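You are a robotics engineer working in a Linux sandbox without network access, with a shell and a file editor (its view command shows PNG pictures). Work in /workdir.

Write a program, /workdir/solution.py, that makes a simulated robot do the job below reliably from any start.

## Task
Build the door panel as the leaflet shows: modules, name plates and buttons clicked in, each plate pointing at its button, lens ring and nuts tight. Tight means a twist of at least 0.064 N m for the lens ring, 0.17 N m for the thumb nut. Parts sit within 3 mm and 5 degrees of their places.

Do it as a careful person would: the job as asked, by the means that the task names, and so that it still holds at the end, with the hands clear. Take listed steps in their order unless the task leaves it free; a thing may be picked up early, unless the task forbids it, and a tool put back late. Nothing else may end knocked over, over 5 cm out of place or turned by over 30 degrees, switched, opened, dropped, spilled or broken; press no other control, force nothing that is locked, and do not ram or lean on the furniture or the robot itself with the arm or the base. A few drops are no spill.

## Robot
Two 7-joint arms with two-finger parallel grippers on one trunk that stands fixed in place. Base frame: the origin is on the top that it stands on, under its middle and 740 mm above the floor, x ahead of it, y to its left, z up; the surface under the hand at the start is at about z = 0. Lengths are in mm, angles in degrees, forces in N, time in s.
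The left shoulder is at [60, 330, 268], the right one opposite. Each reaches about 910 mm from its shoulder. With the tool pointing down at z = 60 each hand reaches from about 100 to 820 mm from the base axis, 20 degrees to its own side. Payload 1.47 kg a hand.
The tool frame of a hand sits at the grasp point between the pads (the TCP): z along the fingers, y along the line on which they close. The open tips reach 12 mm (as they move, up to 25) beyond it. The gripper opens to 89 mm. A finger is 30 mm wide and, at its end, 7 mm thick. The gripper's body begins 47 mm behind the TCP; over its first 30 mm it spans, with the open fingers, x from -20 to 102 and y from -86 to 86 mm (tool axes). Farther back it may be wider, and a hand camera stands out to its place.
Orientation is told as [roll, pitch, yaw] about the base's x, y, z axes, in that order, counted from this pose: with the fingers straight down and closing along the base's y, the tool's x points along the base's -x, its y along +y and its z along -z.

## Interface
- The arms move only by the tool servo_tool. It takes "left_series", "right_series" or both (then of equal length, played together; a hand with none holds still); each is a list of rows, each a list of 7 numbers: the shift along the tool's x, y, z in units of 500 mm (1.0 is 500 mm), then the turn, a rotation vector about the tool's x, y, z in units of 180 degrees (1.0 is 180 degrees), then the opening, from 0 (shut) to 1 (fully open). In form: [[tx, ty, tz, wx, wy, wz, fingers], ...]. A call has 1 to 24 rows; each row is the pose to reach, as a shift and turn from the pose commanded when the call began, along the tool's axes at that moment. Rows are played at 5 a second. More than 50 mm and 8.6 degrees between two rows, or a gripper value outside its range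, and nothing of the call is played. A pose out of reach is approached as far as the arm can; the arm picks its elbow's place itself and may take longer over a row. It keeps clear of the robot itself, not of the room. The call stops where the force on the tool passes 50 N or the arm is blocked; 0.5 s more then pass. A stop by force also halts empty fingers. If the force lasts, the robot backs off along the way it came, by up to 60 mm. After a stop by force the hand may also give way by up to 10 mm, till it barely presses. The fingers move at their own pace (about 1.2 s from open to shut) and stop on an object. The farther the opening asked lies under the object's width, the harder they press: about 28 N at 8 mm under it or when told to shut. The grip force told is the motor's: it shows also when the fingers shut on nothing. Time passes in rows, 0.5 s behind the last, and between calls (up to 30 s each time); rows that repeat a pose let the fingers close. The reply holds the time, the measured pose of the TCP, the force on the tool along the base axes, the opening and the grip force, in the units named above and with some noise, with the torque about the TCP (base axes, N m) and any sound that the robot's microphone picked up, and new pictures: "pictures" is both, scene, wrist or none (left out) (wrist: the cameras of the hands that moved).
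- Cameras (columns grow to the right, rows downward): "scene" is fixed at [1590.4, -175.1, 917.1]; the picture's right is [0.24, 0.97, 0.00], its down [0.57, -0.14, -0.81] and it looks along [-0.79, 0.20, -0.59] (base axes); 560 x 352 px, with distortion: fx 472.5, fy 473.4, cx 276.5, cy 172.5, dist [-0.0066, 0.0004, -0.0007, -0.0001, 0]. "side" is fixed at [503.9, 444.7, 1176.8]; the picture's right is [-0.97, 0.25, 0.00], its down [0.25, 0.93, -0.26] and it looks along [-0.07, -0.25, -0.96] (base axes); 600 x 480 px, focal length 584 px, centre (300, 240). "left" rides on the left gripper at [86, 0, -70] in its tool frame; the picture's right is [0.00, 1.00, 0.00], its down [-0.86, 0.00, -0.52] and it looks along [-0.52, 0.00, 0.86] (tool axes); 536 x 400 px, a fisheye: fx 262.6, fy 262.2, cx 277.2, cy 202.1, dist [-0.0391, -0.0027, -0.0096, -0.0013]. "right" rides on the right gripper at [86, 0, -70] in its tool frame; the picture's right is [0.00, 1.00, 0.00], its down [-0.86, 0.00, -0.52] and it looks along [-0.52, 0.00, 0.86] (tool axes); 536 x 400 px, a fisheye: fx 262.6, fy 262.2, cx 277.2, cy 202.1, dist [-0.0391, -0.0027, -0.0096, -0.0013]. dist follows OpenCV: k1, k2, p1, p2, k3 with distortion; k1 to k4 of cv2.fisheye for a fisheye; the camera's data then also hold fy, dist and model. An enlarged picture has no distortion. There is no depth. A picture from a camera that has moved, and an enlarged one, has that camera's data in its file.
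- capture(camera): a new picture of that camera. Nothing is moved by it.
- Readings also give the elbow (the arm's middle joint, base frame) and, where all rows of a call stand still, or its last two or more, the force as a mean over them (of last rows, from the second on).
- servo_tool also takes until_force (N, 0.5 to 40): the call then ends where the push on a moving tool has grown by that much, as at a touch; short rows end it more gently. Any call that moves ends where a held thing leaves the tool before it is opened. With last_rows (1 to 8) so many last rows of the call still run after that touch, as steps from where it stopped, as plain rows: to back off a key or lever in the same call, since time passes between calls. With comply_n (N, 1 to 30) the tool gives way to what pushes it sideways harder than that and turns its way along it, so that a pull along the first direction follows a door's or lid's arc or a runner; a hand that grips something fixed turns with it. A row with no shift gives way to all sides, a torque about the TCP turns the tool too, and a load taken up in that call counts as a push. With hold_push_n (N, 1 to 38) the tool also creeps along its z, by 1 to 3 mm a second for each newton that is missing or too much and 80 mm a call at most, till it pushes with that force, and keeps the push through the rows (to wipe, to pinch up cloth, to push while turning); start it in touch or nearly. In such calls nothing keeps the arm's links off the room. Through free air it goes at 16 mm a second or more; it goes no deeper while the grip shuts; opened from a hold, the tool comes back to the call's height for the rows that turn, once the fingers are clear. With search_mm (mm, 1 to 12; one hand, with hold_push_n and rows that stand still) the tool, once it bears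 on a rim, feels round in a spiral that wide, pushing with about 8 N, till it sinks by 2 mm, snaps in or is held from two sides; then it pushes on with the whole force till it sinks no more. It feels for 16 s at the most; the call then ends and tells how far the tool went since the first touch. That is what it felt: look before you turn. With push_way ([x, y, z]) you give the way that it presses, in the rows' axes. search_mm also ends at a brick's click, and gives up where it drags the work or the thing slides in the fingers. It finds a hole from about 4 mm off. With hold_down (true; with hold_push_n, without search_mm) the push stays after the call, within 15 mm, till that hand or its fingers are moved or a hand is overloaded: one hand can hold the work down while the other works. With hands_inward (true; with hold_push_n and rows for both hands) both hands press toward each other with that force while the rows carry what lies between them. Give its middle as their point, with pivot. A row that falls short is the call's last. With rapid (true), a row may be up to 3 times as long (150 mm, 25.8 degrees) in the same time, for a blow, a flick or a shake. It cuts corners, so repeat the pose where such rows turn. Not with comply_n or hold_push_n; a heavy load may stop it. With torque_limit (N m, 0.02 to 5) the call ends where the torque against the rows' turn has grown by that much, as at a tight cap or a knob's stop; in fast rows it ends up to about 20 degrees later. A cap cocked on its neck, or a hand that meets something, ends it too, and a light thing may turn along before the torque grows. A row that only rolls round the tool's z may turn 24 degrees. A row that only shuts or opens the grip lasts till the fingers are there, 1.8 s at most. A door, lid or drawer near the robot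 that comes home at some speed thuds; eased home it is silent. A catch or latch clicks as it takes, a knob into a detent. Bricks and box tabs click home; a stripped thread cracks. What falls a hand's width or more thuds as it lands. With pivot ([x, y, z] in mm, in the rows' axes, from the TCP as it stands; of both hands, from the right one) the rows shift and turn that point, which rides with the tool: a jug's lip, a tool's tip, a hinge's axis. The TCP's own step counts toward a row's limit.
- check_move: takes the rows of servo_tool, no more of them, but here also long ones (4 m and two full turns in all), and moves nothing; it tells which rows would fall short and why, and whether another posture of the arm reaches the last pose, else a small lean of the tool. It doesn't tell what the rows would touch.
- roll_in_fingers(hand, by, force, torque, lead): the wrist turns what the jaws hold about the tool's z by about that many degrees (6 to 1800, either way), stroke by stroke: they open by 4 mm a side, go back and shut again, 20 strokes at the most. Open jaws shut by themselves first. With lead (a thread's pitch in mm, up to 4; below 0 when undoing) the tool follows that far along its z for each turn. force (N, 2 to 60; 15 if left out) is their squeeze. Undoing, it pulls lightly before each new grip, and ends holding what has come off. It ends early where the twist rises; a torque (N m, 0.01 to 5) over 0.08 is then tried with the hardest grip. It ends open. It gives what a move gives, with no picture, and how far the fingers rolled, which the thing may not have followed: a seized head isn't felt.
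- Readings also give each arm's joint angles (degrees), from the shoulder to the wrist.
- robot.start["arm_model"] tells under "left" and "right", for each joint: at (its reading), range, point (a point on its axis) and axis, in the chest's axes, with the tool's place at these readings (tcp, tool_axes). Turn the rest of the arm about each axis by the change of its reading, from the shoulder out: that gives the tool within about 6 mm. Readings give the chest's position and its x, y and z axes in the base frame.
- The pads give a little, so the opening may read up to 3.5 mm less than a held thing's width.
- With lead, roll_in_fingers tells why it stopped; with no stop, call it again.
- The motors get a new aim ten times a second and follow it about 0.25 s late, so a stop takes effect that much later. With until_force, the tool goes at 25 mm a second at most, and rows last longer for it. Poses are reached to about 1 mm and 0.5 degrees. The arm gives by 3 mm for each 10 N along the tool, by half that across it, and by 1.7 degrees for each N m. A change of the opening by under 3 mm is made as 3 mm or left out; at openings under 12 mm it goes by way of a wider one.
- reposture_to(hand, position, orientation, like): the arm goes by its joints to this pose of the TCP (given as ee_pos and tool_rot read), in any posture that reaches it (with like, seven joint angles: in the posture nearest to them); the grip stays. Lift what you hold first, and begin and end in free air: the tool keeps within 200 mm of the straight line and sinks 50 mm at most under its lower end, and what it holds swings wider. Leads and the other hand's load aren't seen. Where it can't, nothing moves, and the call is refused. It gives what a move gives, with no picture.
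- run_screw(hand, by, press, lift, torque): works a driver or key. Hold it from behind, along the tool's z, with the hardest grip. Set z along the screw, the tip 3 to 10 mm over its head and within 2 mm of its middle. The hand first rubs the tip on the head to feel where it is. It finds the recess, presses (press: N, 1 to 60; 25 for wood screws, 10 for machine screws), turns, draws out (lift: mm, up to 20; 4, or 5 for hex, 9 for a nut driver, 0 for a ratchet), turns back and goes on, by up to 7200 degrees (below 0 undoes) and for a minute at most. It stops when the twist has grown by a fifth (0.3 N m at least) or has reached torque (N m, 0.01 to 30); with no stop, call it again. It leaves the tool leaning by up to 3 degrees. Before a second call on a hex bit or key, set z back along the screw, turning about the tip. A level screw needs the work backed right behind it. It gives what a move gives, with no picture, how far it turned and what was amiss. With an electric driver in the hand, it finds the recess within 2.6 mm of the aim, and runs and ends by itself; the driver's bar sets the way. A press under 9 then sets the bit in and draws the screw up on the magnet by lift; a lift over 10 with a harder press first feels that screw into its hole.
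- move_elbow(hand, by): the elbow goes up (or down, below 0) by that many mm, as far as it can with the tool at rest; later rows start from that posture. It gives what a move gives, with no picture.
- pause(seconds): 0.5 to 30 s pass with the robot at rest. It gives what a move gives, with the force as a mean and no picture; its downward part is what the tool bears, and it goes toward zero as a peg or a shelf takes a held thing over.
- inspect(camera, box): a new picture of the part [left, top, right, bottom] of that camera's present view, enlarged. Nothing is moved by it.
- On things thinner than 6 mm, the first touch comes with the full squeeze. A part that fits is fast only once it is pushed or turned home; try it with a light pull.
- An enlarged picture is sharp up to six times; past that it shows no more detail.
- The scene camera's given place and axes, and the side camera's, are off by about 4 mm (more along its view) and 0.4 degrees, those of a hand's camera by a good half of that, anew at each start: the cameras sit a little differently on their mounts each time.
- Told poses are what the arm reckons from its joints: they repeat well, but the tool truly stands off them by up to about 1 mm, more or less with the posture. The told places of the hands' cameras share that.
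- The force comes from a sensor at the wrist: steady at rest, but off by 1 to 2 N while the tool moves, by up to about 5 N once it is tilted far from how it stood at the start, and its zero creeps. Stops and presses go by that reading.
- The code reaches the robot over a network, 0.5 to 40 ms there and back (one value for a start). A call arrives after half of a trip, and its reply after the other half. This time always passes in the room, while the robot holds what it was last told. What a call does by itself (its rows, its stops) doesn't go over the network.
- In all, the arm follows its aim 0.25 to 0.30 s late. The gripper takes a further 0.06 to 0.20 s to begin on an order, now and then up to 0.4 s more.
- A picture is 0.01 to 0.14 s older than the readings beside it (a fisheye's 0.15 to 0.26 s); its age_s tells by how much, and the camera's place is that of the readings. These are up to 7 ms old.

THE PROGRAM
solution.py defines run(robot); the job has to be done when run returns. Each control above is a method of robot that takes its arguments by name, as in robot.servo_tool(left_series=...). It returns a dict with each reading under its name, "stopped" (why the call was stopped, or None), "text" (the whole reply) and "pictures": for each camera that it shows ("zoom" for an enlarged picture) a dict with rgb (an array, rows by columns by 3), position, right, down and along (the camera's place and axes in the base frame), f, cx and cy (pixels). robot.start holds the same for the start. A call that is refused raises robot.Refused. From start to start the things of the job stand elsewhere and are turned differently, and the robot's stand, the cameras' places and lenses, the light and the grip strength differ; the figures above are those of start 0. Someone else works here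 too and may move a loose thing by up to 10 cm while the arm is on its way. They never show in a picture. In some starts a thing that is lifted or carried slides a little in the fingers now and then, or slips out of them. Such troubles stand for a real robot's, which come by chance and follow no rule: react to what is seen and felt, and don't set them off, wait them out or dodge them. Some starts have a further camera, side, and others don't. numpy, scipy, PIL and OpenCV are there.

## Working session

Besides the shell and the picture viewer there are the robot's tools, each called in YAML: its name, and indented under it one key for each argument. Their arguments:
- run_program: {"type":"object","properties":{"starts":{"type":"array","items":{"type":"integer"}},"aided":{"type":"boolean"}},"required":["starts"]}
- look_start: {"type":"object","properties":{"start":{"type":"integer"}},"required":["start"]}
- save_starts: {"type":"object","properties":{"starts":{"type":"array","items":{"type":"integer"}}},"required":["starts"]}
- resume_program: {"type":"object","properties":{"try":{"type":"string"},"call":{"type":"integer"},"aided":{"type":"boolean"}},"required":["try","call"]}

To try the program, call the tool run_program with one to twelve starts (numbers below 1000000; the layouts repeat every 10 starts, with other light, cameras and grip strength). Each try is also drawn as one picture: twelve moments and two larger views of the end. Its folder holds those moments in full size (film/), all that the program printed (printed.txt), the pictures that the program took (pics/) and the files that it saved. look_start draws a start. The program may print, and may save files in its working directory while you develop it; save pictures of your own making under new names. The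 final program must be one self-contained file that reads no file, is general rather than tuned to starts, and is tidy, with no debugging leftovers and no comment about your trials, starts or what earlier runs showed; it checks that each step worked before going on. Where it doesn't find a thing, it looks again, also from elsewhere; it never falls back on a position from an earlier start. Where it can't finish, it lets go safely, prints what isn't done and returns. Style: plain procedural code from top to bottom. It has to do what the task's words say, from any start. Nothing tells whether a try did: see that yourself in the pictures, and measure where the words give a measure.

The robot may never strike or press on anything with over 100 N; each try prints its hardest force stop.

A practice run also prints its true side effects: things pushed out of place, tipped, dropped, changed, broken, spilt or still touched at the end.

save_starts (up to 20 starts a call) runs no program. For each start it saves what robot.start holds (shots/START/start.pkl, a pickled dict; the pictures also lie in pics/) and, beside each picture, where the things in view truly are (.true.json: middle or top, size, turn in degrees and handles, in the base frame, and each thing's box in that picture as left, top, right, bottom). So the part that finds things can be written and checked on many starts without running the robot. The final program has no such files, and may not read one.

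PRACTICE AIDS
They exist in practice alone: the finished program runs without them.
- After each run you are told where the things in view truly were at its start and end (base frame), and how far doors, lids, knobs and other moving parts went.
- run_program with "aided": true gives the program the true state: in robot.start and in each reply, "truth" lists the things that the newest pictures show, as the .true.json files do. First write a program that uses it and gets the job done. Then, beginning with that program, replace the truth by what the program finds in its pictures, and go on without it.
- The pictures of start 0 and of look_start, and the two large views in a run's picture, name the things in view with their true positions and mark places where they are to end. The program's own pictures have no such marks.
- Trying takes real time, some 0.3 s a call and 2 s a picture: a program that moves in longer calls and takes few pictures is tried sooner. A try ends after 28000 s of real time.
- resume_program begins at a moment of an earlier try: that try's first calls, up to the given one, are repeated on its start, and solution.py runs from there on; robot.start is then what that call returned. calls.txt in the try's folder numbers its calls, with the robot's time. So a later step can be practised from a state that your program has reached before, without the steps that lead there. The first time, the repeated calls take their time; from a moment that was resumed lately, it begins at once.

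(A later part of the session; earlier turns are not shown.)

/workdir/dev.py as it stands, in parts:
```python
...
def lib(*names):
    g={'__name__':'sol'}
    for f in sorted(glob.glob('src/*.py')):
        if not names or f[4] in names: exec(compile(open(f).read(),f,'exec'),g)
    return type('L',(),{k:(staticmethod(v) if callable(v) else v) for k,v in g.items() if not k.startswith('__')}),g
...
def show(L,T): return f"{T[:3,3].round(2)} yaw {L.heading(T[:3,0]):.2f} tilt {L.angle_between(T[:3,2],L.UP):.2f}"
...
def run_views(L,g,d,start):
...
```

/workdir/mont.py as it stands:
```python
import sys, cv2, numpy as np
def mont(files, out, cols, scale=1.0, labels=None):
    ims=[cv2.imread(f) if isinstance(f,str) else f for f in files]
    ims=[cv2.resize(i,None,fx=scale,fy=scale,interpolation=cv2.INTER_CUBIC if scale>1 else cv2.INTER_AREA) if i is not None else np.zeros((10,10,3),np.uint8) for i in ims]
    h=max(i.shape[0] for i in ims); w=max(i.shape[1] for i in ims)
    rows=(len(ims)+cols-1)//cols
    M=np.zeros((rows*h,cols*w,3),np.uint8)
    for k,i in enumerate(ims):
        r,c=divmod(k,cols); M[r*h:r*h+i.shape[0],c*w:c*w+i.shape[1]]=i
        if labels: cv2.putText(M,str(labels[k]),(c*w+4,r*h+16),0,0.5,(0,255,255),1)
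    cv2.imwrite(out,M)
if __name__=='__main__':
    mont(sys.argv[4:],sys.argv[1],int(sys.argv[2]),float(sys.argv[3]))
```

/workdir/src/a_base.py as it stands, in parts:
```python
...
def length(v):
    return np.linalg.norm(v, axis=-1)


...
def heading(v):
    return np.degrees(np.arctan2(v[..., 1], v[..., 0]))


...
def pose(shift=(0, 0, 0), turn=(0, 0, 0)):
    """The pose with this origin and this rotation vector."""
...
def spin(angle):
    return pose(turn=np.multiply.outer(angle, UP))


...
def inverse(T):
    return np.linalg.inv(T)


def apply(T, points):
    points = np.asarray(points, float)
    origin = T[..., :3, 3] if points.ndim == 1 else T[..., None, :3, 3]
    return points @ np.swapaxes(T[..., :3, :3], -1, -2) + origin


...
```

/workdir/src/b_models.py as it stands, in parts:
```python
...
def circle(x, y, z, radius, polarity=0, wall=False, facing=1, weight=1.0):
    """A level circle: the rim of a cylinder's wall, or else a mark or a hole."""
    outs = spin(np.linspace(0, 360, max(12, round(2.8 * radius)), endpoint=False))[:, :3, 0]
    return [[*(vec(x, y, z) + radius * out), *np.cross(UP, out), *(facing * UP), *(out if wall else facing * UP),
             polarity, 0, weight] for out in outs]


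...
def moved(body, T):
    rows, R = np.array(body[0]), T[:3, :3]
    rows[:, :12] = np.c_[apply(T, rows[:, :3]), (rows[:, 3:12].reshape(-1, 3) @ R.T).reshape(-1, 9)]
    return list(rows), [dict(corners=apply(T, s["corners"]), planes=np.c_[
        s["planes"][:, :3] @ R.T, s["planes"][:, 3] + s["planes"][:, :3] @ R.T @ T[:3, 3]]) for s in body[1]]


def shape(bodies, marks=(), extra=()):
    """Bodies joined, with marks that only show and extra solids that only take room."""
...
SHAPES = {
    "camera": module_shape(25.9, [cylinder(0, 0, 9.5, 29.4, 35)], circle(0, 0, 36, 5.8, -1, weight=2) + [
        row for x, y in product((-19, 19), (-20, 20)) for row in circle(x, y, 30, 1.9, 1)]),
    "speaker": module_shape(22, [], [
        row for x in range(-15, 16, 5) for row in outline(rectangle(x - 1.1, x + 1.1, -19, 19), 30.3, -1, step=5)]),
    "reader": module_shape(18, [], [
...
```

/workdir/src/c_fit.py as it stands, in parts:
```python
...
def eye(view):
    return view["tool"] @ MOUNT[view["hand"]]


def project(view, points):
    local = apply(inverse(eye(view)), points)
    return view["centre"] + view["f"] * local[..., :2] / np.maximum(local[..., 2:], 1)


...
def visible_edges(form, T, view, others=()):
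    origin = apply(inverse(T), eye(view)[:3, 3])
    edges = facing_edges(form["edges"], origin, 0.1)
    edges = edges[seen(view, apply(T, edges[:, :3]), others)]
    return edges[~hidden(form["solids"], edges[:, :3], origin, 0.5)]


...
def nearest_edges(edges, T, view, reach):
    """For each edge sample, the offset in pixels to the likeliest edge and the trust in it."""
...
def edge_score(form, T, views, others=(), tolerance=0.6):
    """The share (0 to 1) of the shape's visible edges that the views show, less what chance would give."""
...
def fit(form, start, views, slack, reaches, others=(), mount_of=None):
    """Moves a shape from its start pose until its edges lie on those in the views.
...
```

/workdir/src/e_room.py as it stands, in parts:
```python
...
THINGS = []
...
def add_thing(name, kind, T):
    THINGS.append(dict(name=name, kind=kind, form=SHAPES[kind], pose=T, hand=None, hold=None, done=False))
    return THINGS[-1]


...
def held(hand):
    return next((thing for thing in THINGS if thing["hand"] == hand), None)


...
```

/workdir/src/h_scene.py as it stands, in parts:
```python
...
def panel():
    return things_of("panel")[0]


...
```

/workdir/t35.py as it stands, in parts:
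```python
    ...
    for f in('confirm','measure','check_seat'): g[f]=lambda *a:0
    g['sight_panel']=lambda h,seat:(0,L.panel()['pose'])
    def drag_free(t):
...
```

View /workdir/v/a.png

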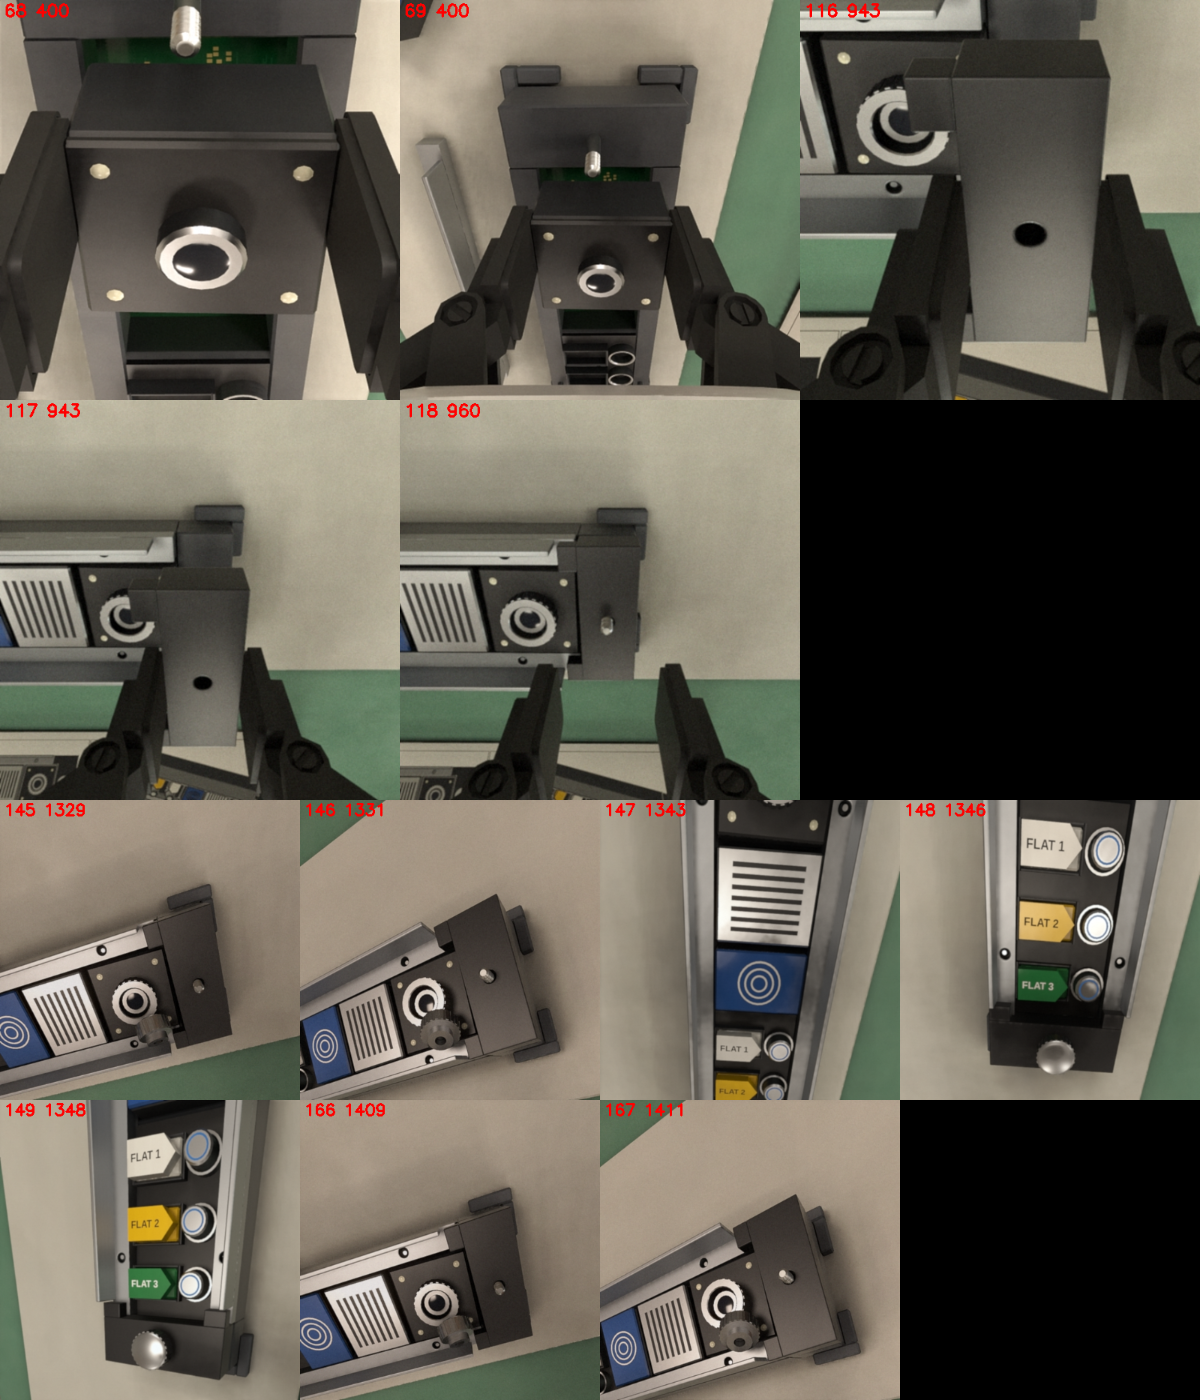

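```bash
cd /workdir && sed -n '/^def draw/,/^def /p' dev.py | head -20; cat > t46.py <<'E'
from dev import *
L,g=lib(); V,th=run_views(L,g,'runs/029_start74',74)
def setw(v):
    L.THINGS[:]=[]
    for n,k,T,h in v['things']: L.add_thing(n,k,T).update(hand=h,done=k not in('panel','mat','table','leaflet','trunk','column') and L.length(T[:2,3]-[x for x in v['things'] if x[1]=='panel'][0][2][:2,3])<160 and T[2,3]>15)
v=V[118]; setw(v); P=L.panel()['pose']; S=P@L.spin(180)@L.pose((144,0,30)); form=L.SHAPES['block']
others=[t for t in L.THINGS if t['done'] and t['kind']!='block']+[L.panel()]
print(L.edge_score(form,S,[v],others), L.edge_score(form,L.fit(form,S,[v],(.5,.5,2,2,2,2),(1.5,1,.7,.5,.5),others),[v],others), v['grain'])
im=v['rgb'].copy()
e=L.visible_edges(form,S,v,others); p,_,off,span,trust=L.nearest_edges(e,S,v,.6); px=L.project(v,p)
im=cv2.resize(np.clip(im*1.8,0,255).astype(np.uint8),None,fx=2.5,fy=2.5)
for q,t in zip(px,trust): cv2.circle(im,tuple((q*2.5+.75).astype(int)),2,(int(255*(1-t)),int(255*t),0),-1)
cv2.imwrite('v/a.png',im[300:1100,300:1100,::-1])
E
python3 t46.py
```

```text
def draw(L,view,items,s=1.0,gamma=0.75,crop=None):
    im=(255*(view['rgb'][:,:,::-1]/255.)**gamma).astype(np.uint8); im=cv2.resize(im,None,fx=s,fy=s,interpolation=cv2.INTER_CUBIC)
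    allp=[]
    for form,T in items:
        e=L.visible_edges(form,T,view)
        if not len(e): continue
        for u in (L.project(view,L.apply(T,e[:,:3]))+.5)*s-.5: cv2.circle(im,(int(u[0]*16),int(u[1]*16)),16,(0,0,255),-1,cv2.LINE_AA,4); allp.append(u)
    if crop and allp:
        c=(np.min(allp,0)+np.max(allp,0))/2; im=cv2.getRectSubPix(im,(crop,crop),tuple(map(float,c)))
    return im
def show(L,T): return f"{T[:3,3].round(2)} yaw {L.heading(T[:3,0]):.2f} tilt {L.angle_between(T[:3,2],L.UP):.2f}"
0.0662896923033376 0.15460414445048207 0.6083865
```

View /workdir/v/a.png

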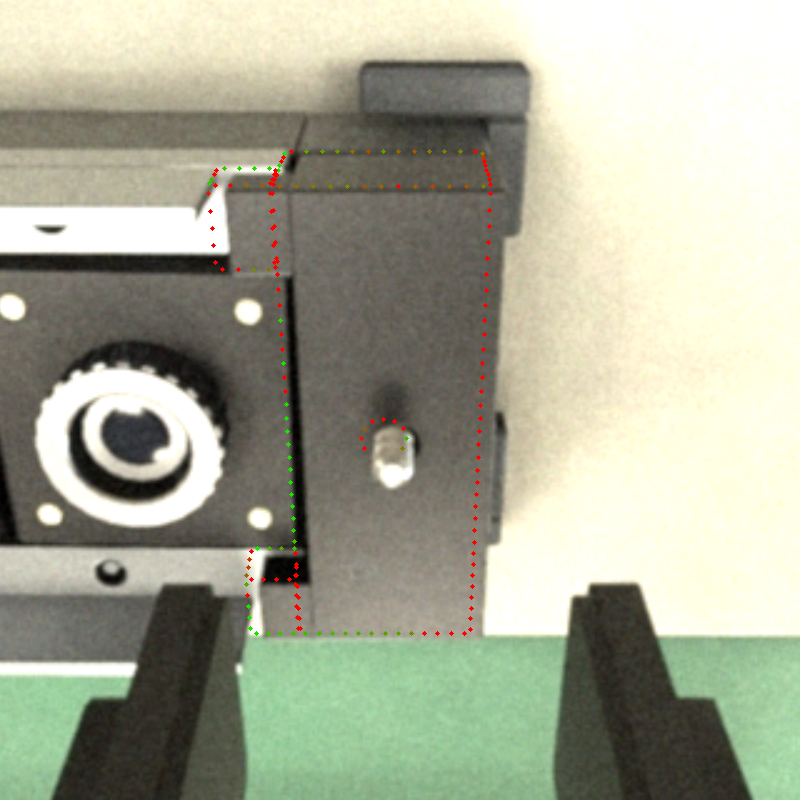

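```bash
cd /workdir && cat > t46.py <<'E'
from dev import *
import sys
np.set_printoptions(suppress=True,linewidth=200)
L,g=lib(); s=int(sys.argv[1]); V,th=run_views(L,g,f'runs/029_start{s}',s)
def setw(v):
    L.THINGS[:]=[]; P=[x for x in v['things'] if x[1]=='panel'][0][2]
    for n,k,T,h in v['things']:
        t=L.add_thing(n,k,T); t['hand']=h
        R=L.inverse(P)@T
        t['done']=any(n==m and any(L.length((R-S)[:3,3])<1e-3 for S in Ss) for m,Ss in L.STEPS); t['seat']=R
print(show(L,[x for x in th if x['kind']=='panel'][0]['pose']))
for i,v in enumerate(V):
    if not v['tag'].startswith('sight_panel'): continue
    setw(v); P=L.panel()['pose']; done=[t for t in L.THINGS if t['done']]; held=[t for t in L.THINGS if t['hand']]
    c=L.apply(L.inverse(P),(L.eye(v)@L.pose((0,0,0)))[:3,3]); tcp=L.apply(L.inverse(P),v['tool'][:3,3]); S=L.pose((tcp[0],0,40))
    A=L.fit(L.SHAPES['panel'],P,[v],(1,1,.7,.1,.1,.2),(1.5,1,.7,.5,.5),done); a=L.edge_score(L.SHAPES['panel'],A,[v],done)
    form=L.shape([(L.SHAPES['panel']['edges'],L.SHAPES['panel']['solids'])]+[L.moved((t['form']['edges'],t['form']['solids']),t['seat']) for t in done])
    B=L.fit(form,P,[v],(1.5,1.5,.7,.1,.1,.2),(3,2,1.5,1,.7,.5),held); b=L.edge_score(form,B,[v],held)
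    d=lambda T:(L.inverse(P@S)@T@S)[:3,3].round(1)
    print(i,v['hand'][0],round(v['time']),(held[0]['name'] if held else '-')[:6].ljust(6),'x',round(tcp[0]),'yaw',round(L.heading((L.inverse(P)@v['tool'])[:3,0])),f'{a:.2f}',d(A),f'{b:.2f}',d(B))
E
python3 t46.py 74; grep -h "search" runs/029_start74/printed.txt | cut -c1-100
```

```text
[424.27 -69.86   8.  ] yaw 135.04 tilt 0.02
65 r 349 camera x -113 yaw -180 0.31 [-0.1  0.6  0.2] 0.36 [-0.1  0.6  0.3]
66 r 362 -      x -101 yaw 180 0.39 [-0.2  0.5  0.1] 0.43 [-0.4  0.6  0.2]
69 l 400 camera x -114 yaw 180 0.06 [ 0.  -0.1 -0. ] 0.06 [ 0.1 -0.2  0. ]
70 l 409 -      x -100 yaw 180 0.46 [ 0.2  0.1 -0.2] 0.46 [ 0.3  0.  -0.2]
73 r 451 speake x -57 yaw -180 0.21 [0.3 1.  0.4] 0.40 [-1.2  1.2  0.2]
74 r 460 -      x -50 yaw -180 0.34 [-0.   0.9  0.4] 0.52 [-1.2  1.1  0.4]
77 r 488 reader x -4 yaw 0 0.57 [-0.3  0.5  0.7] 0.56 [-0.3  0.6  0.8]
78 r 498 -      x -5 yaw 0 0.60 [-0.6  0.6  0.4] 0.52 [-0.6  0.6  0.4]
81 r 529 ring   x -102 yaw 180 0.32 [-0.5  0.6 -0.2] 0.37 [-0.9  0.7  0.1]
82 r 617 -      x -100 yaw -147 0.42 [-0.5  0.9  0.2] 0.45 [-1.1  0.8  0.2]
85 r 638 white  x 38 yaw -90 0.40 [-0.6  0.7  0.1] 0.53 [-0.9  0.5  0.5]
86 r 657 -      x 38 yaw -90 0.54 [-0.9  0.6  0.5] 0.58 [-1.2  0.4  0.9]
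89 r 678 yellow x 73 yaw -90 0.35 [-0.5  0.7  0.2] 0.53 [-0.8  0.5  0.7]
90 r 695 -      x 72 yaw -90 0.56 [-1.2  0.6  0.3] 0.56 [-1.3  0.6  0.4]
93 r 716 green  x 106 yaw -90 0.28 [-0.7  0.5  0.4] 0.44 [-1.1  0.2  1. ]
94 r 725 -      x 106 yaw -90 0.48 [-1.   0.7  0.5] 0.51 [-1.1  0.7  0.6]
97 r 751 button x 38 yaw -80 0.56 [-1.1  0.3  0.7] 0.57 [-1.2  0.2  0.8]
98 r 769 -      x 38 yaw -80 0.58 [-1.4  0.5  0.6] 0.56 [-1.5  0.4  0.6]
101 r 802 button x 74 yaw -100 0.54 [-0.9  0.6  0.5] 0.53 [-1.   0.6  0.5]
102 r 812 -      x 72 yaw -100 0.51 [-1.3  0.5  0.5] 0.51 [-1.4  0.5  0.6]
105 r 839 button x 106 yaw -80 0.50 [-0.9  0.3  0.6] 0.49 [-0.9  0.3  0.6]
106 r 854 -      x 105 yaw -80 0.53 [-1.   0.3  0.5] 0.49 [-1.   0.4  0.4]
109 l 877 rail   x 0 yaw 180 0.38 [ 0.2 -0.6  0.3] 0.52 [-0.1 -0.6  0.3]
110 l 887 -      x 0 yaw 180 0.42 [-0.1 -0.4 -0.1] 0.49 [-0.4 -0.4 -0.1]
113 l 907 rail   x 0 yaw 180 0.45 [-0.3 -0.5 -0.1] 0.53 [-0.3 -0.7 -0.1]
114 l 918 -      x 0 yaw -180 0.57 [ 0.1 -0.3  0.3] 0.54 [-0.3 -0.3  0.7]
117 r 943 block  x -144 yaw -90 0.14 [0.  0.4 0. ] 0.48 [-1.5  0.5  0. ]
118 r 960 -      x -146 yaw -90 0.28 [ 0.4 -0.1  0. ] 0.38 [-1.1 -0.1  0.3]
143 l 1075 block  x 144 yaw -90 0.49 [ 0.  -0.4  0.1] 0.48 [-0.1 -0.3 -0. ]
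144 l 1084 -      x 144 yaw -90 0.52 [-0.4 -0.   0.3] 0.45 [-0.5  0.   0.2]
   359 search 0.00 d[-0.2 -0.   6. ] r[-0.7 -0.3  1.2] since the first touch: [0.1, -0.4, -5.5] | ro
   543 search 0.00 d[-0.6  0.4  0.9] r[-0.7  1.  -4.5] since the first touch: [-0.5, -0.1, -1.7] |  
   654 search 0.00 d[-0.4  1.5  1.2] r[-0.  -0.2 -0.3] since the first touch: [-0.7, -1.4, -3.5] |  
   692 search 0.00 d[-0.6  0.8  1.2] r[-0.9 -0.3  1.2] since the first touch: [-0.8, -0.9, -3.0] |  
   766 search 0.00 d[0.8 0.4 0. ] r[-0.1  1.   0.3] since the first touch: [-0.8, -1.7, -4.8] |  row
   851 search 0.00 d[ 1.5  0.4 -1.2] r[0.1 0.2 0.1] since the first touch: [-0.7, -1.8, -6.3] | hear
   956 search 0.00 d[ 2.2 -0.5  0.5] r[0.  0.2 0.2] since the first touch: [0.5, -1.8, -12.0] |  row
```

```bash
cd /workdir && ls && wc -l src/*.py && cat build.sh && cat x/dbg.py && cat x/full.py
```

```text
ba0.py
build.sh
cal7.npy
cand30.pkl
cand31.pkl
cand32.pkl
cand33.pkl
cand34.pkl
cand35.pkl
cand36.pkl
cand37.pkl
cand38.pkl
cand39.pkl
dev.py
ds.py
e1.py
e2.py
e3.py
e4.py
e5.py
e6.py
ed.py
kin.py
layouts.json
lg.py
mk.sh
mk2.sh
mock.py
mont.py
mounts.pkl
mounts2.pkl
o1.txt
o2.py
o2.txt
old
ortho.py
pics
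res.py
runs
scene0.pkl
shot.py
shots
solution.py
src
start0
t1.py
t10.py
t11.py
t12.py
t13.py
t14.py
t15.py
t16.py
t17.py
t18.py
t19.py
t2.py
t20.py
t21.py
t22.py
t23.py
t24.py
t25.py
t26.py
t3.py
t30.py
t31.py
t32.py
t33.py
t34.py
t35.py
t36.py
t37.py
t38.py
t39.py
t4.py
t40.py
t41.py
t42.py
t43.py
t44.py
t45.py
t46.py
t5.py
t6.py
t7.py
t8.py
t9.py
tri.py
truth.py
tune.py
v
x
xlib.py
   96 src/a_base.py
  181 src/b_models.py
  160 src/c_fit.py
   84 src/d_arm.py
   86 src/e_room.py
  239 src/f_move.py
  100 src/g_find.py
   61 src/g_look.py
  278 src/h_scene.py
  167 src/i_plan.py
  152 src/j_hand.py
  218 src/k_build.py
 1822 total
#!/bin/bash
# ./build.sh            -> final solution.py (development hooks stripped)
# ./build.sh x/foo.py   -> src + experiment files
if [ $# -eq 0 ]; then cat src/*.py | grep -v -E '^\s*(note|say|checkpoint)\(' > solution.py; else cat src/*.py "$@" > solution.py; fi


# ================= development only
import pickle, time
SHOTS = []
T0 = time.time()
_make_view = make_view
def make_view(picture, hand, T, g):
    v = _make_view(picture, hand, T, g)
    import inspect as _i
    tag = "<".join(f.function for f in _i.stack()[2:5])
    SHOTS.append(dict(picture, rgb=cv2.imencode('.png', picture['rgb'])[1], tag=tag, hand=hand, pose=(T[:3, 3], T[:3, :3]), gap=g, mount=MOUNT[hand].copy(), joints=STATE[hand + "_joint angles"],
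                      time=STATE["time"], things=[(t["name"], t["kind"], t["pose"].copy(), t["hand"]) for t in THINGS]))
    v["index"] = len(SHOTS) - 1
    return v
def dump():
    pickle.dump(SHOTS, open('shots.pkl', 'wb'))
    pickle.dump(([(t["name"], t["kind"], t["pose"]) for t in THINGS], MOUNT), open('things.pkl', 'wb'))
np.set_printoptions(suppress=True, linewidth=200)
_order = order
def order(control, **arguments):
    r = _order(control, **arguments)
    if "leant" in r["text"]: print("!! LEANT", control, extra(r), STATE["left_joint angles"], STATE["right_joint angles"])
    return r
def extra(r): return " | ".join(l for l in r["text"].split("\n") if l and not l.startswith(("left_", "right_", "time", "chest", "left joints", "right joints")))
def st(h, tag=""):
    r = STATE
    print(f"{tag} t={r['time']} real={time.time()-T0:.0f} p={r[h+'_ee_pos']} rpy={r[h+'_tool_rot']} F={r[h+'_wrist_force']} T={r[h+'_ft_torque']} gap={r[h+'_finger_gap']} q={r[h+'_joint angles']}", extra(r))
def show(T): return f"{T[:3,3].round(2)} yaw {heading(T[:3,0]):.2f} tilt {angle_between(T[:3,2],UP):.2f}"

_in_reach = in_reach
def in_reach(hand, poses):
    ok = _in_reach(hand, poses)
    if not ok:
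        q = joints_of(hand)
        for T in poses: q = solve(hand, T[None], q, np.ones(7), 4)[0]
        t = STATE["text"]; print("   refused:", hand, len(poses), t[t.find("(row"):][:85].replace("\n", " "), joints_of(hand)[0].round(), q[0].round(), polar(hand, poses[-1]).round())
    return ok

_reposture = reposture
def reposture(h, T, q):
    q0 = joints_of(h)[0]
    try: _reposture(h, T, q)
    except Trouble: print("   reposture REFUSED", h, q0.round()[:3], q.round()[:3], bool(held(h)), T[2, 3].round()); raise
    if np.abs(joints_of(h)[0] - q).max() > 15: print("   reposture off", h, q0.round()[:3], q.round()[:3], joints_of(h)[0].round()[:3], bool(held(h)))
def note(tag, thing, value, T):
    h = thing["hand"] or ""
    print(f"   {STATE['time']:.0f} {tag} {value:.2f} d{T[:3,3].round(1)} r{turn_of(T).round(1)}", brief() if tag in ("touch", "search", "press", "roll") else "")
def brief():
    t = extra(STATE)
    for a, b in (("the force on the tool changed by as much as was asked", "TOUCH"), ("stopped in ", ""), ("the twist at the wrist rose to the torque asked for", "TIGHT")): t = t.replace(a, b)
    import re
    return re.sub(r"hardest press of base[^|]*\|?|the (left|right) tool went |stops so far[^|]*\|?|; the commanded[^|]*|\((left|right) hand\)", "", t)[:130] + f" F{max((STATE[h + '_wrist_force'] for h in HANDS), key=length)}"
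def say(p):
    h = p["hand"]; A, B = p["start"] @ p["hold"], p["goal"] @ p["hold"]
    print(f"{p['thing']['name']} t={STATE['time']:.0f} real={time.time()-T0:.0f} {h} c{p['cost']:.1f} w{p['width']} tip{apply(p['hold'], (0, 0, tip_reach(p['width']))).round(1)} A{polar(h, A).round().astype(int)} B{polar(h, B).round().astype(int)}")

CHECKS = []
def checkpoint(tag):
    CHECKS.append(dict(tag=tag, time=STATE["time"], things=[{k: v for k, v in t.items() if k != "form"} for t in THINGS], mount=dict(MOUNT), arm=ARM, opening=dict(OPENING),
                       lens={h: dict(l, rgb=l["rgb"].shape) for h, l in LENS.items()}))
    CHECKS[-1] = pickle.loads(pickle.dumps(CHECKS[-1])); pickle.dump(CHECKS, open('checks.pkl', 'wb'))
def restore(robot, c):
    STATE.update(robot.start, robot=robot, clicks=0, rounds=1); ARM.update(c["arm"]); MOUNT.update(c["mount"]); OPENING.update(c["opening"])
    LENS.update({h: dict(l, rgb=np.zeros(l["rgb"], np.uint8)) for h, l in c["lens"].items()})
    THINGS[:] = [dict(t, form=SHAPES[t["kind"]]) for t in c["things"]]
    for h in HANDS:
        home = from_polar(h, PARKED[h][0]); ARM[h].update(home=home, parked=posture(h, home[None], PARKED[h][1])[0])
    order("pause", seconds=0.5)
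_install = install
def install(name, *a):
    checkpoint(name); return _install(name, *a)

_run = run
def run(robot):
    try: _run(robot)
    finally:
        dump(); print(" " * 3000); print("end", STATE["time"], "real", round(time.time() - T0), "done", sum(t["done"] for t in THINGS))
```

```bash
cd /workdir && cat src/k_build.py src/j_hand.py
```

```text
# ---------------------------------------------------------------- building
# Seats are poses in the panel's frame. For each kind: how far above its seat a part first meets
# the panel, and how far above it the part stays when it is in but not yet pressed or screwed home.

ENTRY = dict.fromkeys(BAYS, 18) | dict(ring=6, plate=6, button=6, rail=8, block=30, nut=10)
PROUD = dict.fromkeys(BAYS, 3.5) | dict(ring=2, plate=1.2, button=1, rail=0, block=4, nut=6)
CLICKING = (*BAYS, "plate", "button")
THREADS = dict(ring=(0.75, 0.11), nut=(1.0, 0.27))  # pitch and tightening torque in N m
STEPS = ([(kind, pose([(x, 0, 12)])) for kind, x in BAYS.items()] + [("ring", pose([(BAYS["camera"], 0, 42)]))]
         + [(colour + " plate", pose([(x, PLATE_Y, PANEL_TOP)])) for colour, x in ROWS.items()]
         + [("button", pose([(x, BUTTON_Y, PANEL_TOP)])) for x in ROWS.values()]
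         + 2 * [("rail", spin([0, 180]) @ pose((0, RAIL_Y, PANEL_TOP)))]
         + 2 * [("block", spin([0, 180]) @ pose((STUD_X, 0, PANEL_TOP)))]
         + 2 * [("nut", spin([0, 180]) @ pose((STUD_X, 0, PANEL_TOP + 20)))])


def limit_of(kind):
    """The height above its seat below which a part is in, and not on a rim."""
    return 13 if kind in BAYS else min(PROUD[kind] + 4, (PROUD[kind] + ENTRY[kind]) / 2)


def sight_panel(hand, seat):
    """A view of the panel around a seat, and the panel's pose as this hand sees it from there."""
    view = photo(hand, [apply(panel()["pose"] @ seat, (0, 0, 10))], 90)
    others = [thing for thing in resting() if thing["done"]]
    T = fit(SHAPES["panel"], panel()["pose"], [view], (1, 1, 0.7, 0.1, 0.1, 0.2), (1.5, 1, 0.7, 0.5, 0.5), others)
    note("panel", panel(), edge_score(SHAPES["panel"], T, [view], others), inverse(panel()["pose"] @ seat) @ T @ seat)
    return view, T


def fetch(name, seats):
    """Picks up a part of this name in a way that lets it be set in; returns the hand and the seat."""
    kind = name.split()[-1]
    seats = np.concatenate([alike(kind, seat) for seat in seats])
    goals = lifted(panel()["pose"] @ seats, min(PROUD[kind], 4))
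    for worst in (7, 11, 14, 14):
        if not loose_parts(name) and not find_again(name, centre(panel())):
            raise Trouble(f"the {name} is not in sight")
        loose, plans = loose_parts(name), []
        for thing in loose:
            if not any(plan["cost"] < 3 for plan in plans):
                plans += filter(None, [plan_move(thing, goals, 0, worst, kind in THREADS)])
        plan = min(plans, key=lambda plan: plan["cost"], default=None) or next(filter(None, map(plan_set_down, loose)), None)
        if not plan:
            drag_free(loose[0])
            continue
        say(plan)
        plan["thing"].setdefault("failed", []).append((plan["hand"], plan["start"] @ plan["hold"]))
        take(plan)
        if plans:
            return plan["hand"], seats[np.argmin(np.abs(goals - plan["goal"]).max((1, 2)))]
        put_down(plan["hand"], plan["goal"])
    raise Trouble(f"no hand can take the {name}")


def set_in(hand, seat):
    """Lowers the held part into its seat."""
    thing = held(hand)
    kind, above = thing["kind"], lifted(seat, ENTRY[thing["kind"]] + 22)
    go(hand, lifted(panel()["pose"] @ above, 20) @ thing["hold"])
    if not set_elbow(hand, [panel()["pose"] @ T @ thing["hold"] for T in (above, seat)]):
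        raise Trouble(f"the {hand} arm has no room to set the {thing['name']} in")
    for _ in range(3):
        glide(hand, panel()["pose"] @ above @ thing["hold"])
        measure(hand, thing)
        aim = sight_panel(hand, seat)[1] @ seat
        glide(hand, lifted(aim, ENTRY[kind] + 4) @ thing["hold"])
        settle(hand, lifted(aim, ENTRY[kind] + 4) @ thing["hold"], 0.8 if kind in BAYS else 0.4)
        touch(hand, lifted(aim, min(PROUD[kind], 4) - 3.5) @ thing["hold"], 12 if kind in BAYS else 5, 1.5)
        note("touch", thing, 0, inverse(aim) @ thing["pose"])
        if (thing["pose"] - aim)[2, 3] > limit_of(kind):
            play(hand, [tool(hand)] * 2, hold_push_n=8, search_mm=3)
            note("search", thing, 0, inverse(aim) @ thing["pose"])
        if (thing["pose"] - aim)[2, 3] < limit_of(kind):
            return thing
        glide(hand, lifted(tool(hand), 20), 10)
    raise Trouble(f"the {thing['name']} does not go in")


def check_seat(hand, thing, seat, highest):
    """Makes sure by a picture that a part which the hand has left sits in its seat."""
    view, T = sight_panel(hand, seat)
    others = [other for other in resting(thing) if other["done"]] + [dict(panel(), pose=T)]
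    fits = [fit(thing["form"], lifted(way, height), [view], (0.5, 0.5, 2, 2, 2, 2), (1.5, 1, 0.7, 0.5, 0.5), others)
            for way in either_way(thing["kind"], T @ seat) for height in np.arange(0, ENTRY[thing["kind"]] + 1, 2.5)]
    turned = length(turn_of(inverse(T @ seat) @ np.array(fits))) > 90
    scores = [edge_score(thing["form"], found, [view], others) for found in fits] - 0.07 * turned
    off, score = inverse(T @ seat) @ fits[np.argmax(scores)], max(scores)
    note("seated", thing, score, off)
    thing["pose"] = panel()["pose"] @ seat @ off
    if score < 0.15 or length(off[:2, 3]) > 2.5 or off[2, 3] > highest or length(turn_of(off)) > 4.5:
        thing["lost"] = score < 0.35
        raise Trouble(f"the {thing['name']} is not in its seat")


def press(hand, thing, seat):
    """Presses a part home with the finger tips, until it clicks."""
    opening, top = (24, 29.4) if thing["kind"] == "camera" else (0, thing["form"]["corners"][:, 2].max())
    tools = panel()["pose"] @ seat @ spin(np.arange(0, 360, 30)) @ pose((0, 0, top + tip_reach(opening))) @ DOWN
    costs = best_posture(hand, tools)[1] + np.abs(polar(hand, tools)[:, 5] - polar(hand, tool(hand))[5]) / 90
    home = tools[np.argmin(costs)]
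    go(hand, lifted(home, 50), opening)
    check_seat(hand, thing, seat, limit_of(thing["kind"]) + 1)
    set_elbow(hand, [home])
    glide(hand, lifted(home, 3 + (inverse(panel()["pose"] @ seat) @ thing["pose"])[2, 3]))
    free = force_on(hand)
    for _ in range(20):
        push = force_on(hand) - free
        if push[2] > (12 if STATE["clicks"] else 48) or (tool(hand) - home)[2, 3] < -5:
            break
        step = vec(push[0] / 7, push[1] / 7, -3 if push[2] < 38 else -1.5)  # the arm is springy
        if play(hand, [pose(step) @ tool(hand)] * 2)["stopped"]:
            break
        note("press", thing, STATE["clicks"], inverse(home) @ tool(hand))
    glide(hand, lifted(tool(hand), 50), 15)
    if not STATE["clicks"]:
        raise Trouble(f"the {thing['name']} did not click in")


def screw(hand, thing):
    """Turns the held ring or nut until it is tight."""
    lead, torque = THREADS[thing["kind"]]
    thing["hand"], stops = None, 0
    for _ in range(7):
        reply = order("roll_in_fingers", hand=hand, by=60 if stops else 1800, torque=torque, lead=lead)
        note("roll", thing, 0, inverse(thing["pose"]) @ tool(hand) @ inverse(thing["hold"]))
        stops = stops + 1 if "rose to the torque" in reply["text"] else 0
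        if stops == 2:
            break
    OPENING[hand] = gap(hand)
    glide(hand, backed(tool(hand), 30), 15)
    if stops < 2:
        raise Trouble(f"the {thing['name']} does not get tight")


def install(name, seats):
    """Fetches a part, sets it in and makes it fast."""
    hand, seat = fetch(name, seats)
    STATE["clicks"] = 0
    thing = set_in(hand, seat)
    if thing["kind"] in THREADS:
        screw(hand, thing)
    else:
        let_go(hand)
    if thing["kind"] in CLICKING and not STATE["clicks"]:
        press(hand, thing, seat)
    else:
        glide(hand, lifted(tool(hand), 30))
        check_seat(hand, thing, seat, 2.5)
    thing.update(done=True, seat=seat, pose=panel()["pose"] @ seat)


def steps_left():
    """The leaflet's steps that are not yet done, each with the seats that are still free."""
    done, steps = [thing for thing in THINGS if thing["done"]], []
    for name, seats in STEPS:
        free = [seat for seat in seats if all(length((thing["seat"] - seat)[:3, 3]) > 1 for thing in done)]
        if len(free) > sum(name == other for other, _ in steps) * (len(seats) - 1):
            steps.append((name, free))
    return steps


def build():
    """Works through the leaflet's steps in their order; a step that fails is tried again."""
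    failures = 0
    while steps_left():
        name, seats = steps_left()[0]
        try:
            if failures:
                for hand in HANDS:
                    free_hand(hand)
                find_lost()
            install(name, seats)
            failures = 0
        except Trouble as trouble:
            print(f"{name}: {trouble}")
            failures += 1
            if failures == 8:
                raise


def look_around():
    """Finds the leaflet, the panel and the parts."""
    views = []
    for _ in range(3):
        views += overviews(SURVEY)
        T = None if things_of("leaflet") else find_leaflet(views)
        if T is not None:
            add_thing("leaflet", "leaflet", T)
        T = find_panel(views)
        if T is not None:
            break
    else:
        raise Trouble("the panel is not in sight")
    add_thing("panel", "panel", T)
    T = calibrate("right", views)
    panel()["pose"] = pose_of_axes(*(T + calibrate("left", views))[:3].T / 2)
    add_thing("mat", "mat", panel()["pose"])
    find_parts([name for name, _ in STEPS], views, *TABLE)


def run(robot):
    begin(robot)
    try:
        for hand in HANDS:
            glide(hand, lifted(tool(hand), 400 - tool(hand)[2, 3]))
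        for hand in HANDS:
            reposture(hand, ARM[hand]["home"], ARM[hand]["parked"][0])
        look_around()
        build()
    except Trouble as trouble:
        print(f"Giving up: {trouble}. Not in place:", ", ".join(name for name, _ in steps_left()))
    for hand in HANDS:
        with suppress(Trouble):
            free_hand(hand)
            park(hand)


# ---------------------------------------------------------------- taking and putting

def either_way(kind, T):
    """The pose and, for a part that has a direction, that pose turned round."""
    return T @ spin([0, 180] if PERIOD[kind] == 360 else [0])


def loose_parts(name):
    return [thing for thing in THINGS if thing["name"] == name and not thing["done"]]


def find_again(name, near):
    """Looks for one more part of this name: around a point, then all over the table, then on the panel."""
    spot, views, known = apply(inverse(panel()["pose"]), near)[:2], [], len(THINGS)
    stops = sorted(SURVEY, key=lambda s: length(s[1] - near[:2]))
    for some, reach in ((stops[:3], 130 + SHAPES[name.split()[-1]]["size"].max() / 2), (stops[3:], 1500)):
        views += overviews(sorted(some))
        if not find_parts([name], views, np.maximum(spot - reach, TABLE[0]), np.minimum(spot + reach, TABLE[1])):
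            break
    else:
        find_on_panel(name)
    return THINGS[-1] if len(THINGS) > known else None


def find_lost():
    """Looks for the parts that are not where they were."""
    lost = [thing for thing in THINGS if thing.get("lost")]
    THINGS[:] = [thing for thing in THINGS if not thing.get("lost")]
    for thing in lost:
        found = find_again(thing["name"], centre(thing))
        if found:
            found.update(found_again=True, failed=thing.get("failed", []))


def confirm(hand, thing):
    """Fits a resting part anew from where the hand waits, and makes sure that it is still there."""
    form, others = thing["form"], screens(thing)
    views = [photo(hand, corners_of(thing), 15)]
    if seen(views[0], apply(thing["pose"], form["points"]), others).mean() < 0.4:
        return
    plumb = np.arange(3) == np.argmax(np.abs(thing["pose"][2, :3]))
    slack = np.r_[np.where(plumb, 0.3, 3), np.where(plumb, 8, 0.5)]
    starts = [T for way in either_way(thing["kind"], thing["pose"]) for T in aside(way)]
    fits = [fit(form, T, views, slack, (2, 1.5, 1, 0.7, 0.5, 0.5), others) for T in starts]
    turned = length(turn_of(inverse(thing["pose"]) @ np.array(fits))) > 90
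    scores = [edge_score(form, T, views, others) for T in fits] - 0.04 * turned
    note("confirm", thing, max(scores), inverse(thing["pose"]) @ fits[np.argmax(scores)])
    if max(scores) < (0.15 if thing.get("found_again") else 0.3):
        thing["lost"] = True
        raise Trouble(f"the {thing['name']} is not where it was")
    thing["pose"] = fits[np.argmax(scores)]
    if turned[np.argmax(scores)]:
        raise Trouble(f"the {thing['name']} lies the other way round")


def take(plan):
    """Picks a part up as planned."""
    hand, thing, width = plan["hand"], plan["thing"], plan["width"]
    thing["pose"] = plan["start"]
    go(hand, hover(thing["pose"] @ plan["hold"]), opening_for(width, 10))
    confirm(hand, thing)
    grip = thing["pose"] @ plan["hold"]
    if not set_elbow(hand, [backed(grip, 30), grip]):
        raise Trouble(f"the {hand} arm has no room to take the {thing['name']}")
    glide(hand, backed(grip, 30))
    if not touch(hand, grip, 5, 4):
        settle(hand, grip, 0.9)
    if length(tool(hand)[:3, 3] - grip[:3, 3]) > 2.5:
        raise Trouble(f"the fingers met something on the way to the {thing['name']}")
    set_fingers(hand, max(width - 10, 0))
    note("grip", thing, gap(hand) - width, inverse(grip) @ tool(hand))
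    if not max(width - 4, 1) < gap(hand) < width + 2:
        set_fingers(hand, opening_for(width, 10))
        thing["lost"] = True
        raise Trouble(f"the fingers did not close on the {thing['name']}")
    off = (inverse(grip) @ tool(hand))[:3, 3] * (1, 0, 1)
    thing.update(hand=hand, width=width, hold=plan["hold"] @ pose(off), found_again=False)
    glide(hand, lifted(tool(hand), 70))


def drag_free(thing):
    """Drags a part that no hand can take to where one can."""
    plan = plan_drag(thing)
    if not plan:
        raise Trouble(f"no hand can take the {thing['name']}")
    hand, start, end = plan
    go(hand, hover(start), 0)
    if not set_elbow(hand, [start, end]):
        raise Trouble(f"the {hand} arm has no room to drag the {thing['name']}")
    thing["lost"] = True
    glide(hand, backed(start, 30))
    glide(hand, lifted(start, 5), 10)
    if touch(hand, lifted(start, -4), 3, 1):
        note("touch", thing, 0, inverse(start) @ tool(hand))
        play(hand, line(tool(hand), end - start + tool(hand), 4), hold_push_n=6, push_way=(-tool(hand)[2, :3]).tolist())
        note("touch", thing, 0, inverse(end) @ tool(hand))
    glide(hand, lifted(tool(hand), 5), 10)
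    glide(hand, hover(tool(hand)), 15)
    find_lost()


def measure(hand, thing):
    """Fits a held part anew, since it may have shifted between the fingers."""
    form, views = thing["form"], [photo(hand, corners_of(thing), 8)]
    pinched = np.arange(3) == np.argmax(np.abs(thing["hold"][:3, 1]))
    slack = np.r_[np.where(pinched, 0.3, 1), np.where(pinched, 3, 0.5)]
    fits = [fit(form, thing["pose"], views, slack, (1.5, 1, 0.7, 0.5, 0.5))]
    scores = [edge_score(form, fits[0], views)]
    if scores[0] < 0.35 or length(apply(fits[0], form["middle"]) - centre(thing)) > 1.2:
        slack = np.r_[np.where(pinched, 0.3, 5), np.where(pinched, 10, 1)]
        fits += [fit(form, lifted(thing["pose"], -down), views, slack, (3, 2, 1.5, 1, 0.7, 0.5, 0.5)) for down in (0, 3, 6)]
        scores += [edge_score(form, T, views) - 0.01 for T in fits[1:]]
    note("in hand", thing, max(scores), inverse(tool(hand)) @ fits[np.argmax(scores)] @ thing["hold"])
    if max(scores) > 0.15:
        thing.update(pose=fits[np.argmax(scores)], hold=inverse(fits[np.argmax(scores)]) @ tool(hand))


def let_go(hand):
    """Opens the fingers and draws the hand back."""
    thing = held(hand)
    thing["hand"] = None
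    set_fingers(hand, opening_for(thing["width"], 6))
    glide(hand, backed(tool(hand), 30), 15)


def put_down(hand, goal):
    """Lowers the held part onto the mat or table and leaves it there."""
    thing = held(hand)
    go(hand, lifted(goal, 60) @ thing["hold"])
    measure(hand, thing)
    glide(hand, lifted(goal, 12) @ thing["hold"])
    ground = min(clearance(thing["form"], goal[None], [top])[0] for top in things_of("table", "mat"))
    touch(hand, lifted(goal, -ground - 3) @ thing["hold"], 4, 1.5)
    let_go(hand)
    thing["pose"] = lifted(goal, -ground)
    glide(hand, lifted(tool(hand), 50))


def free_hand(hand):
    """After a mishap: lifts the hand clear, and puts down what it still holds."""
    thing = held(hand)
    if thing:
        glide(hand, lifted(tool(hand), max(110 - corners_of(thing)[:, 2].min(), 0)))
        goals, extras = spare_poses(thing, rest_of(thing))
        group = dict(width=thing["width"], holds=thing["hold"][None], cost=[0])
        costs = turn_costs(hand, [group], goals)[0] + extras
        costs += [min(room_costs(thing, group, T, 6)[0], 50) if cost < np.inf else 0 for T, cost in zip(goals, costs)]
        put_down(hand, goals[np.argmin(costs)])
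    elif tool(hand)[2, 3] < 110:
        glide(hand, hover(tool(hand)), 15)
```

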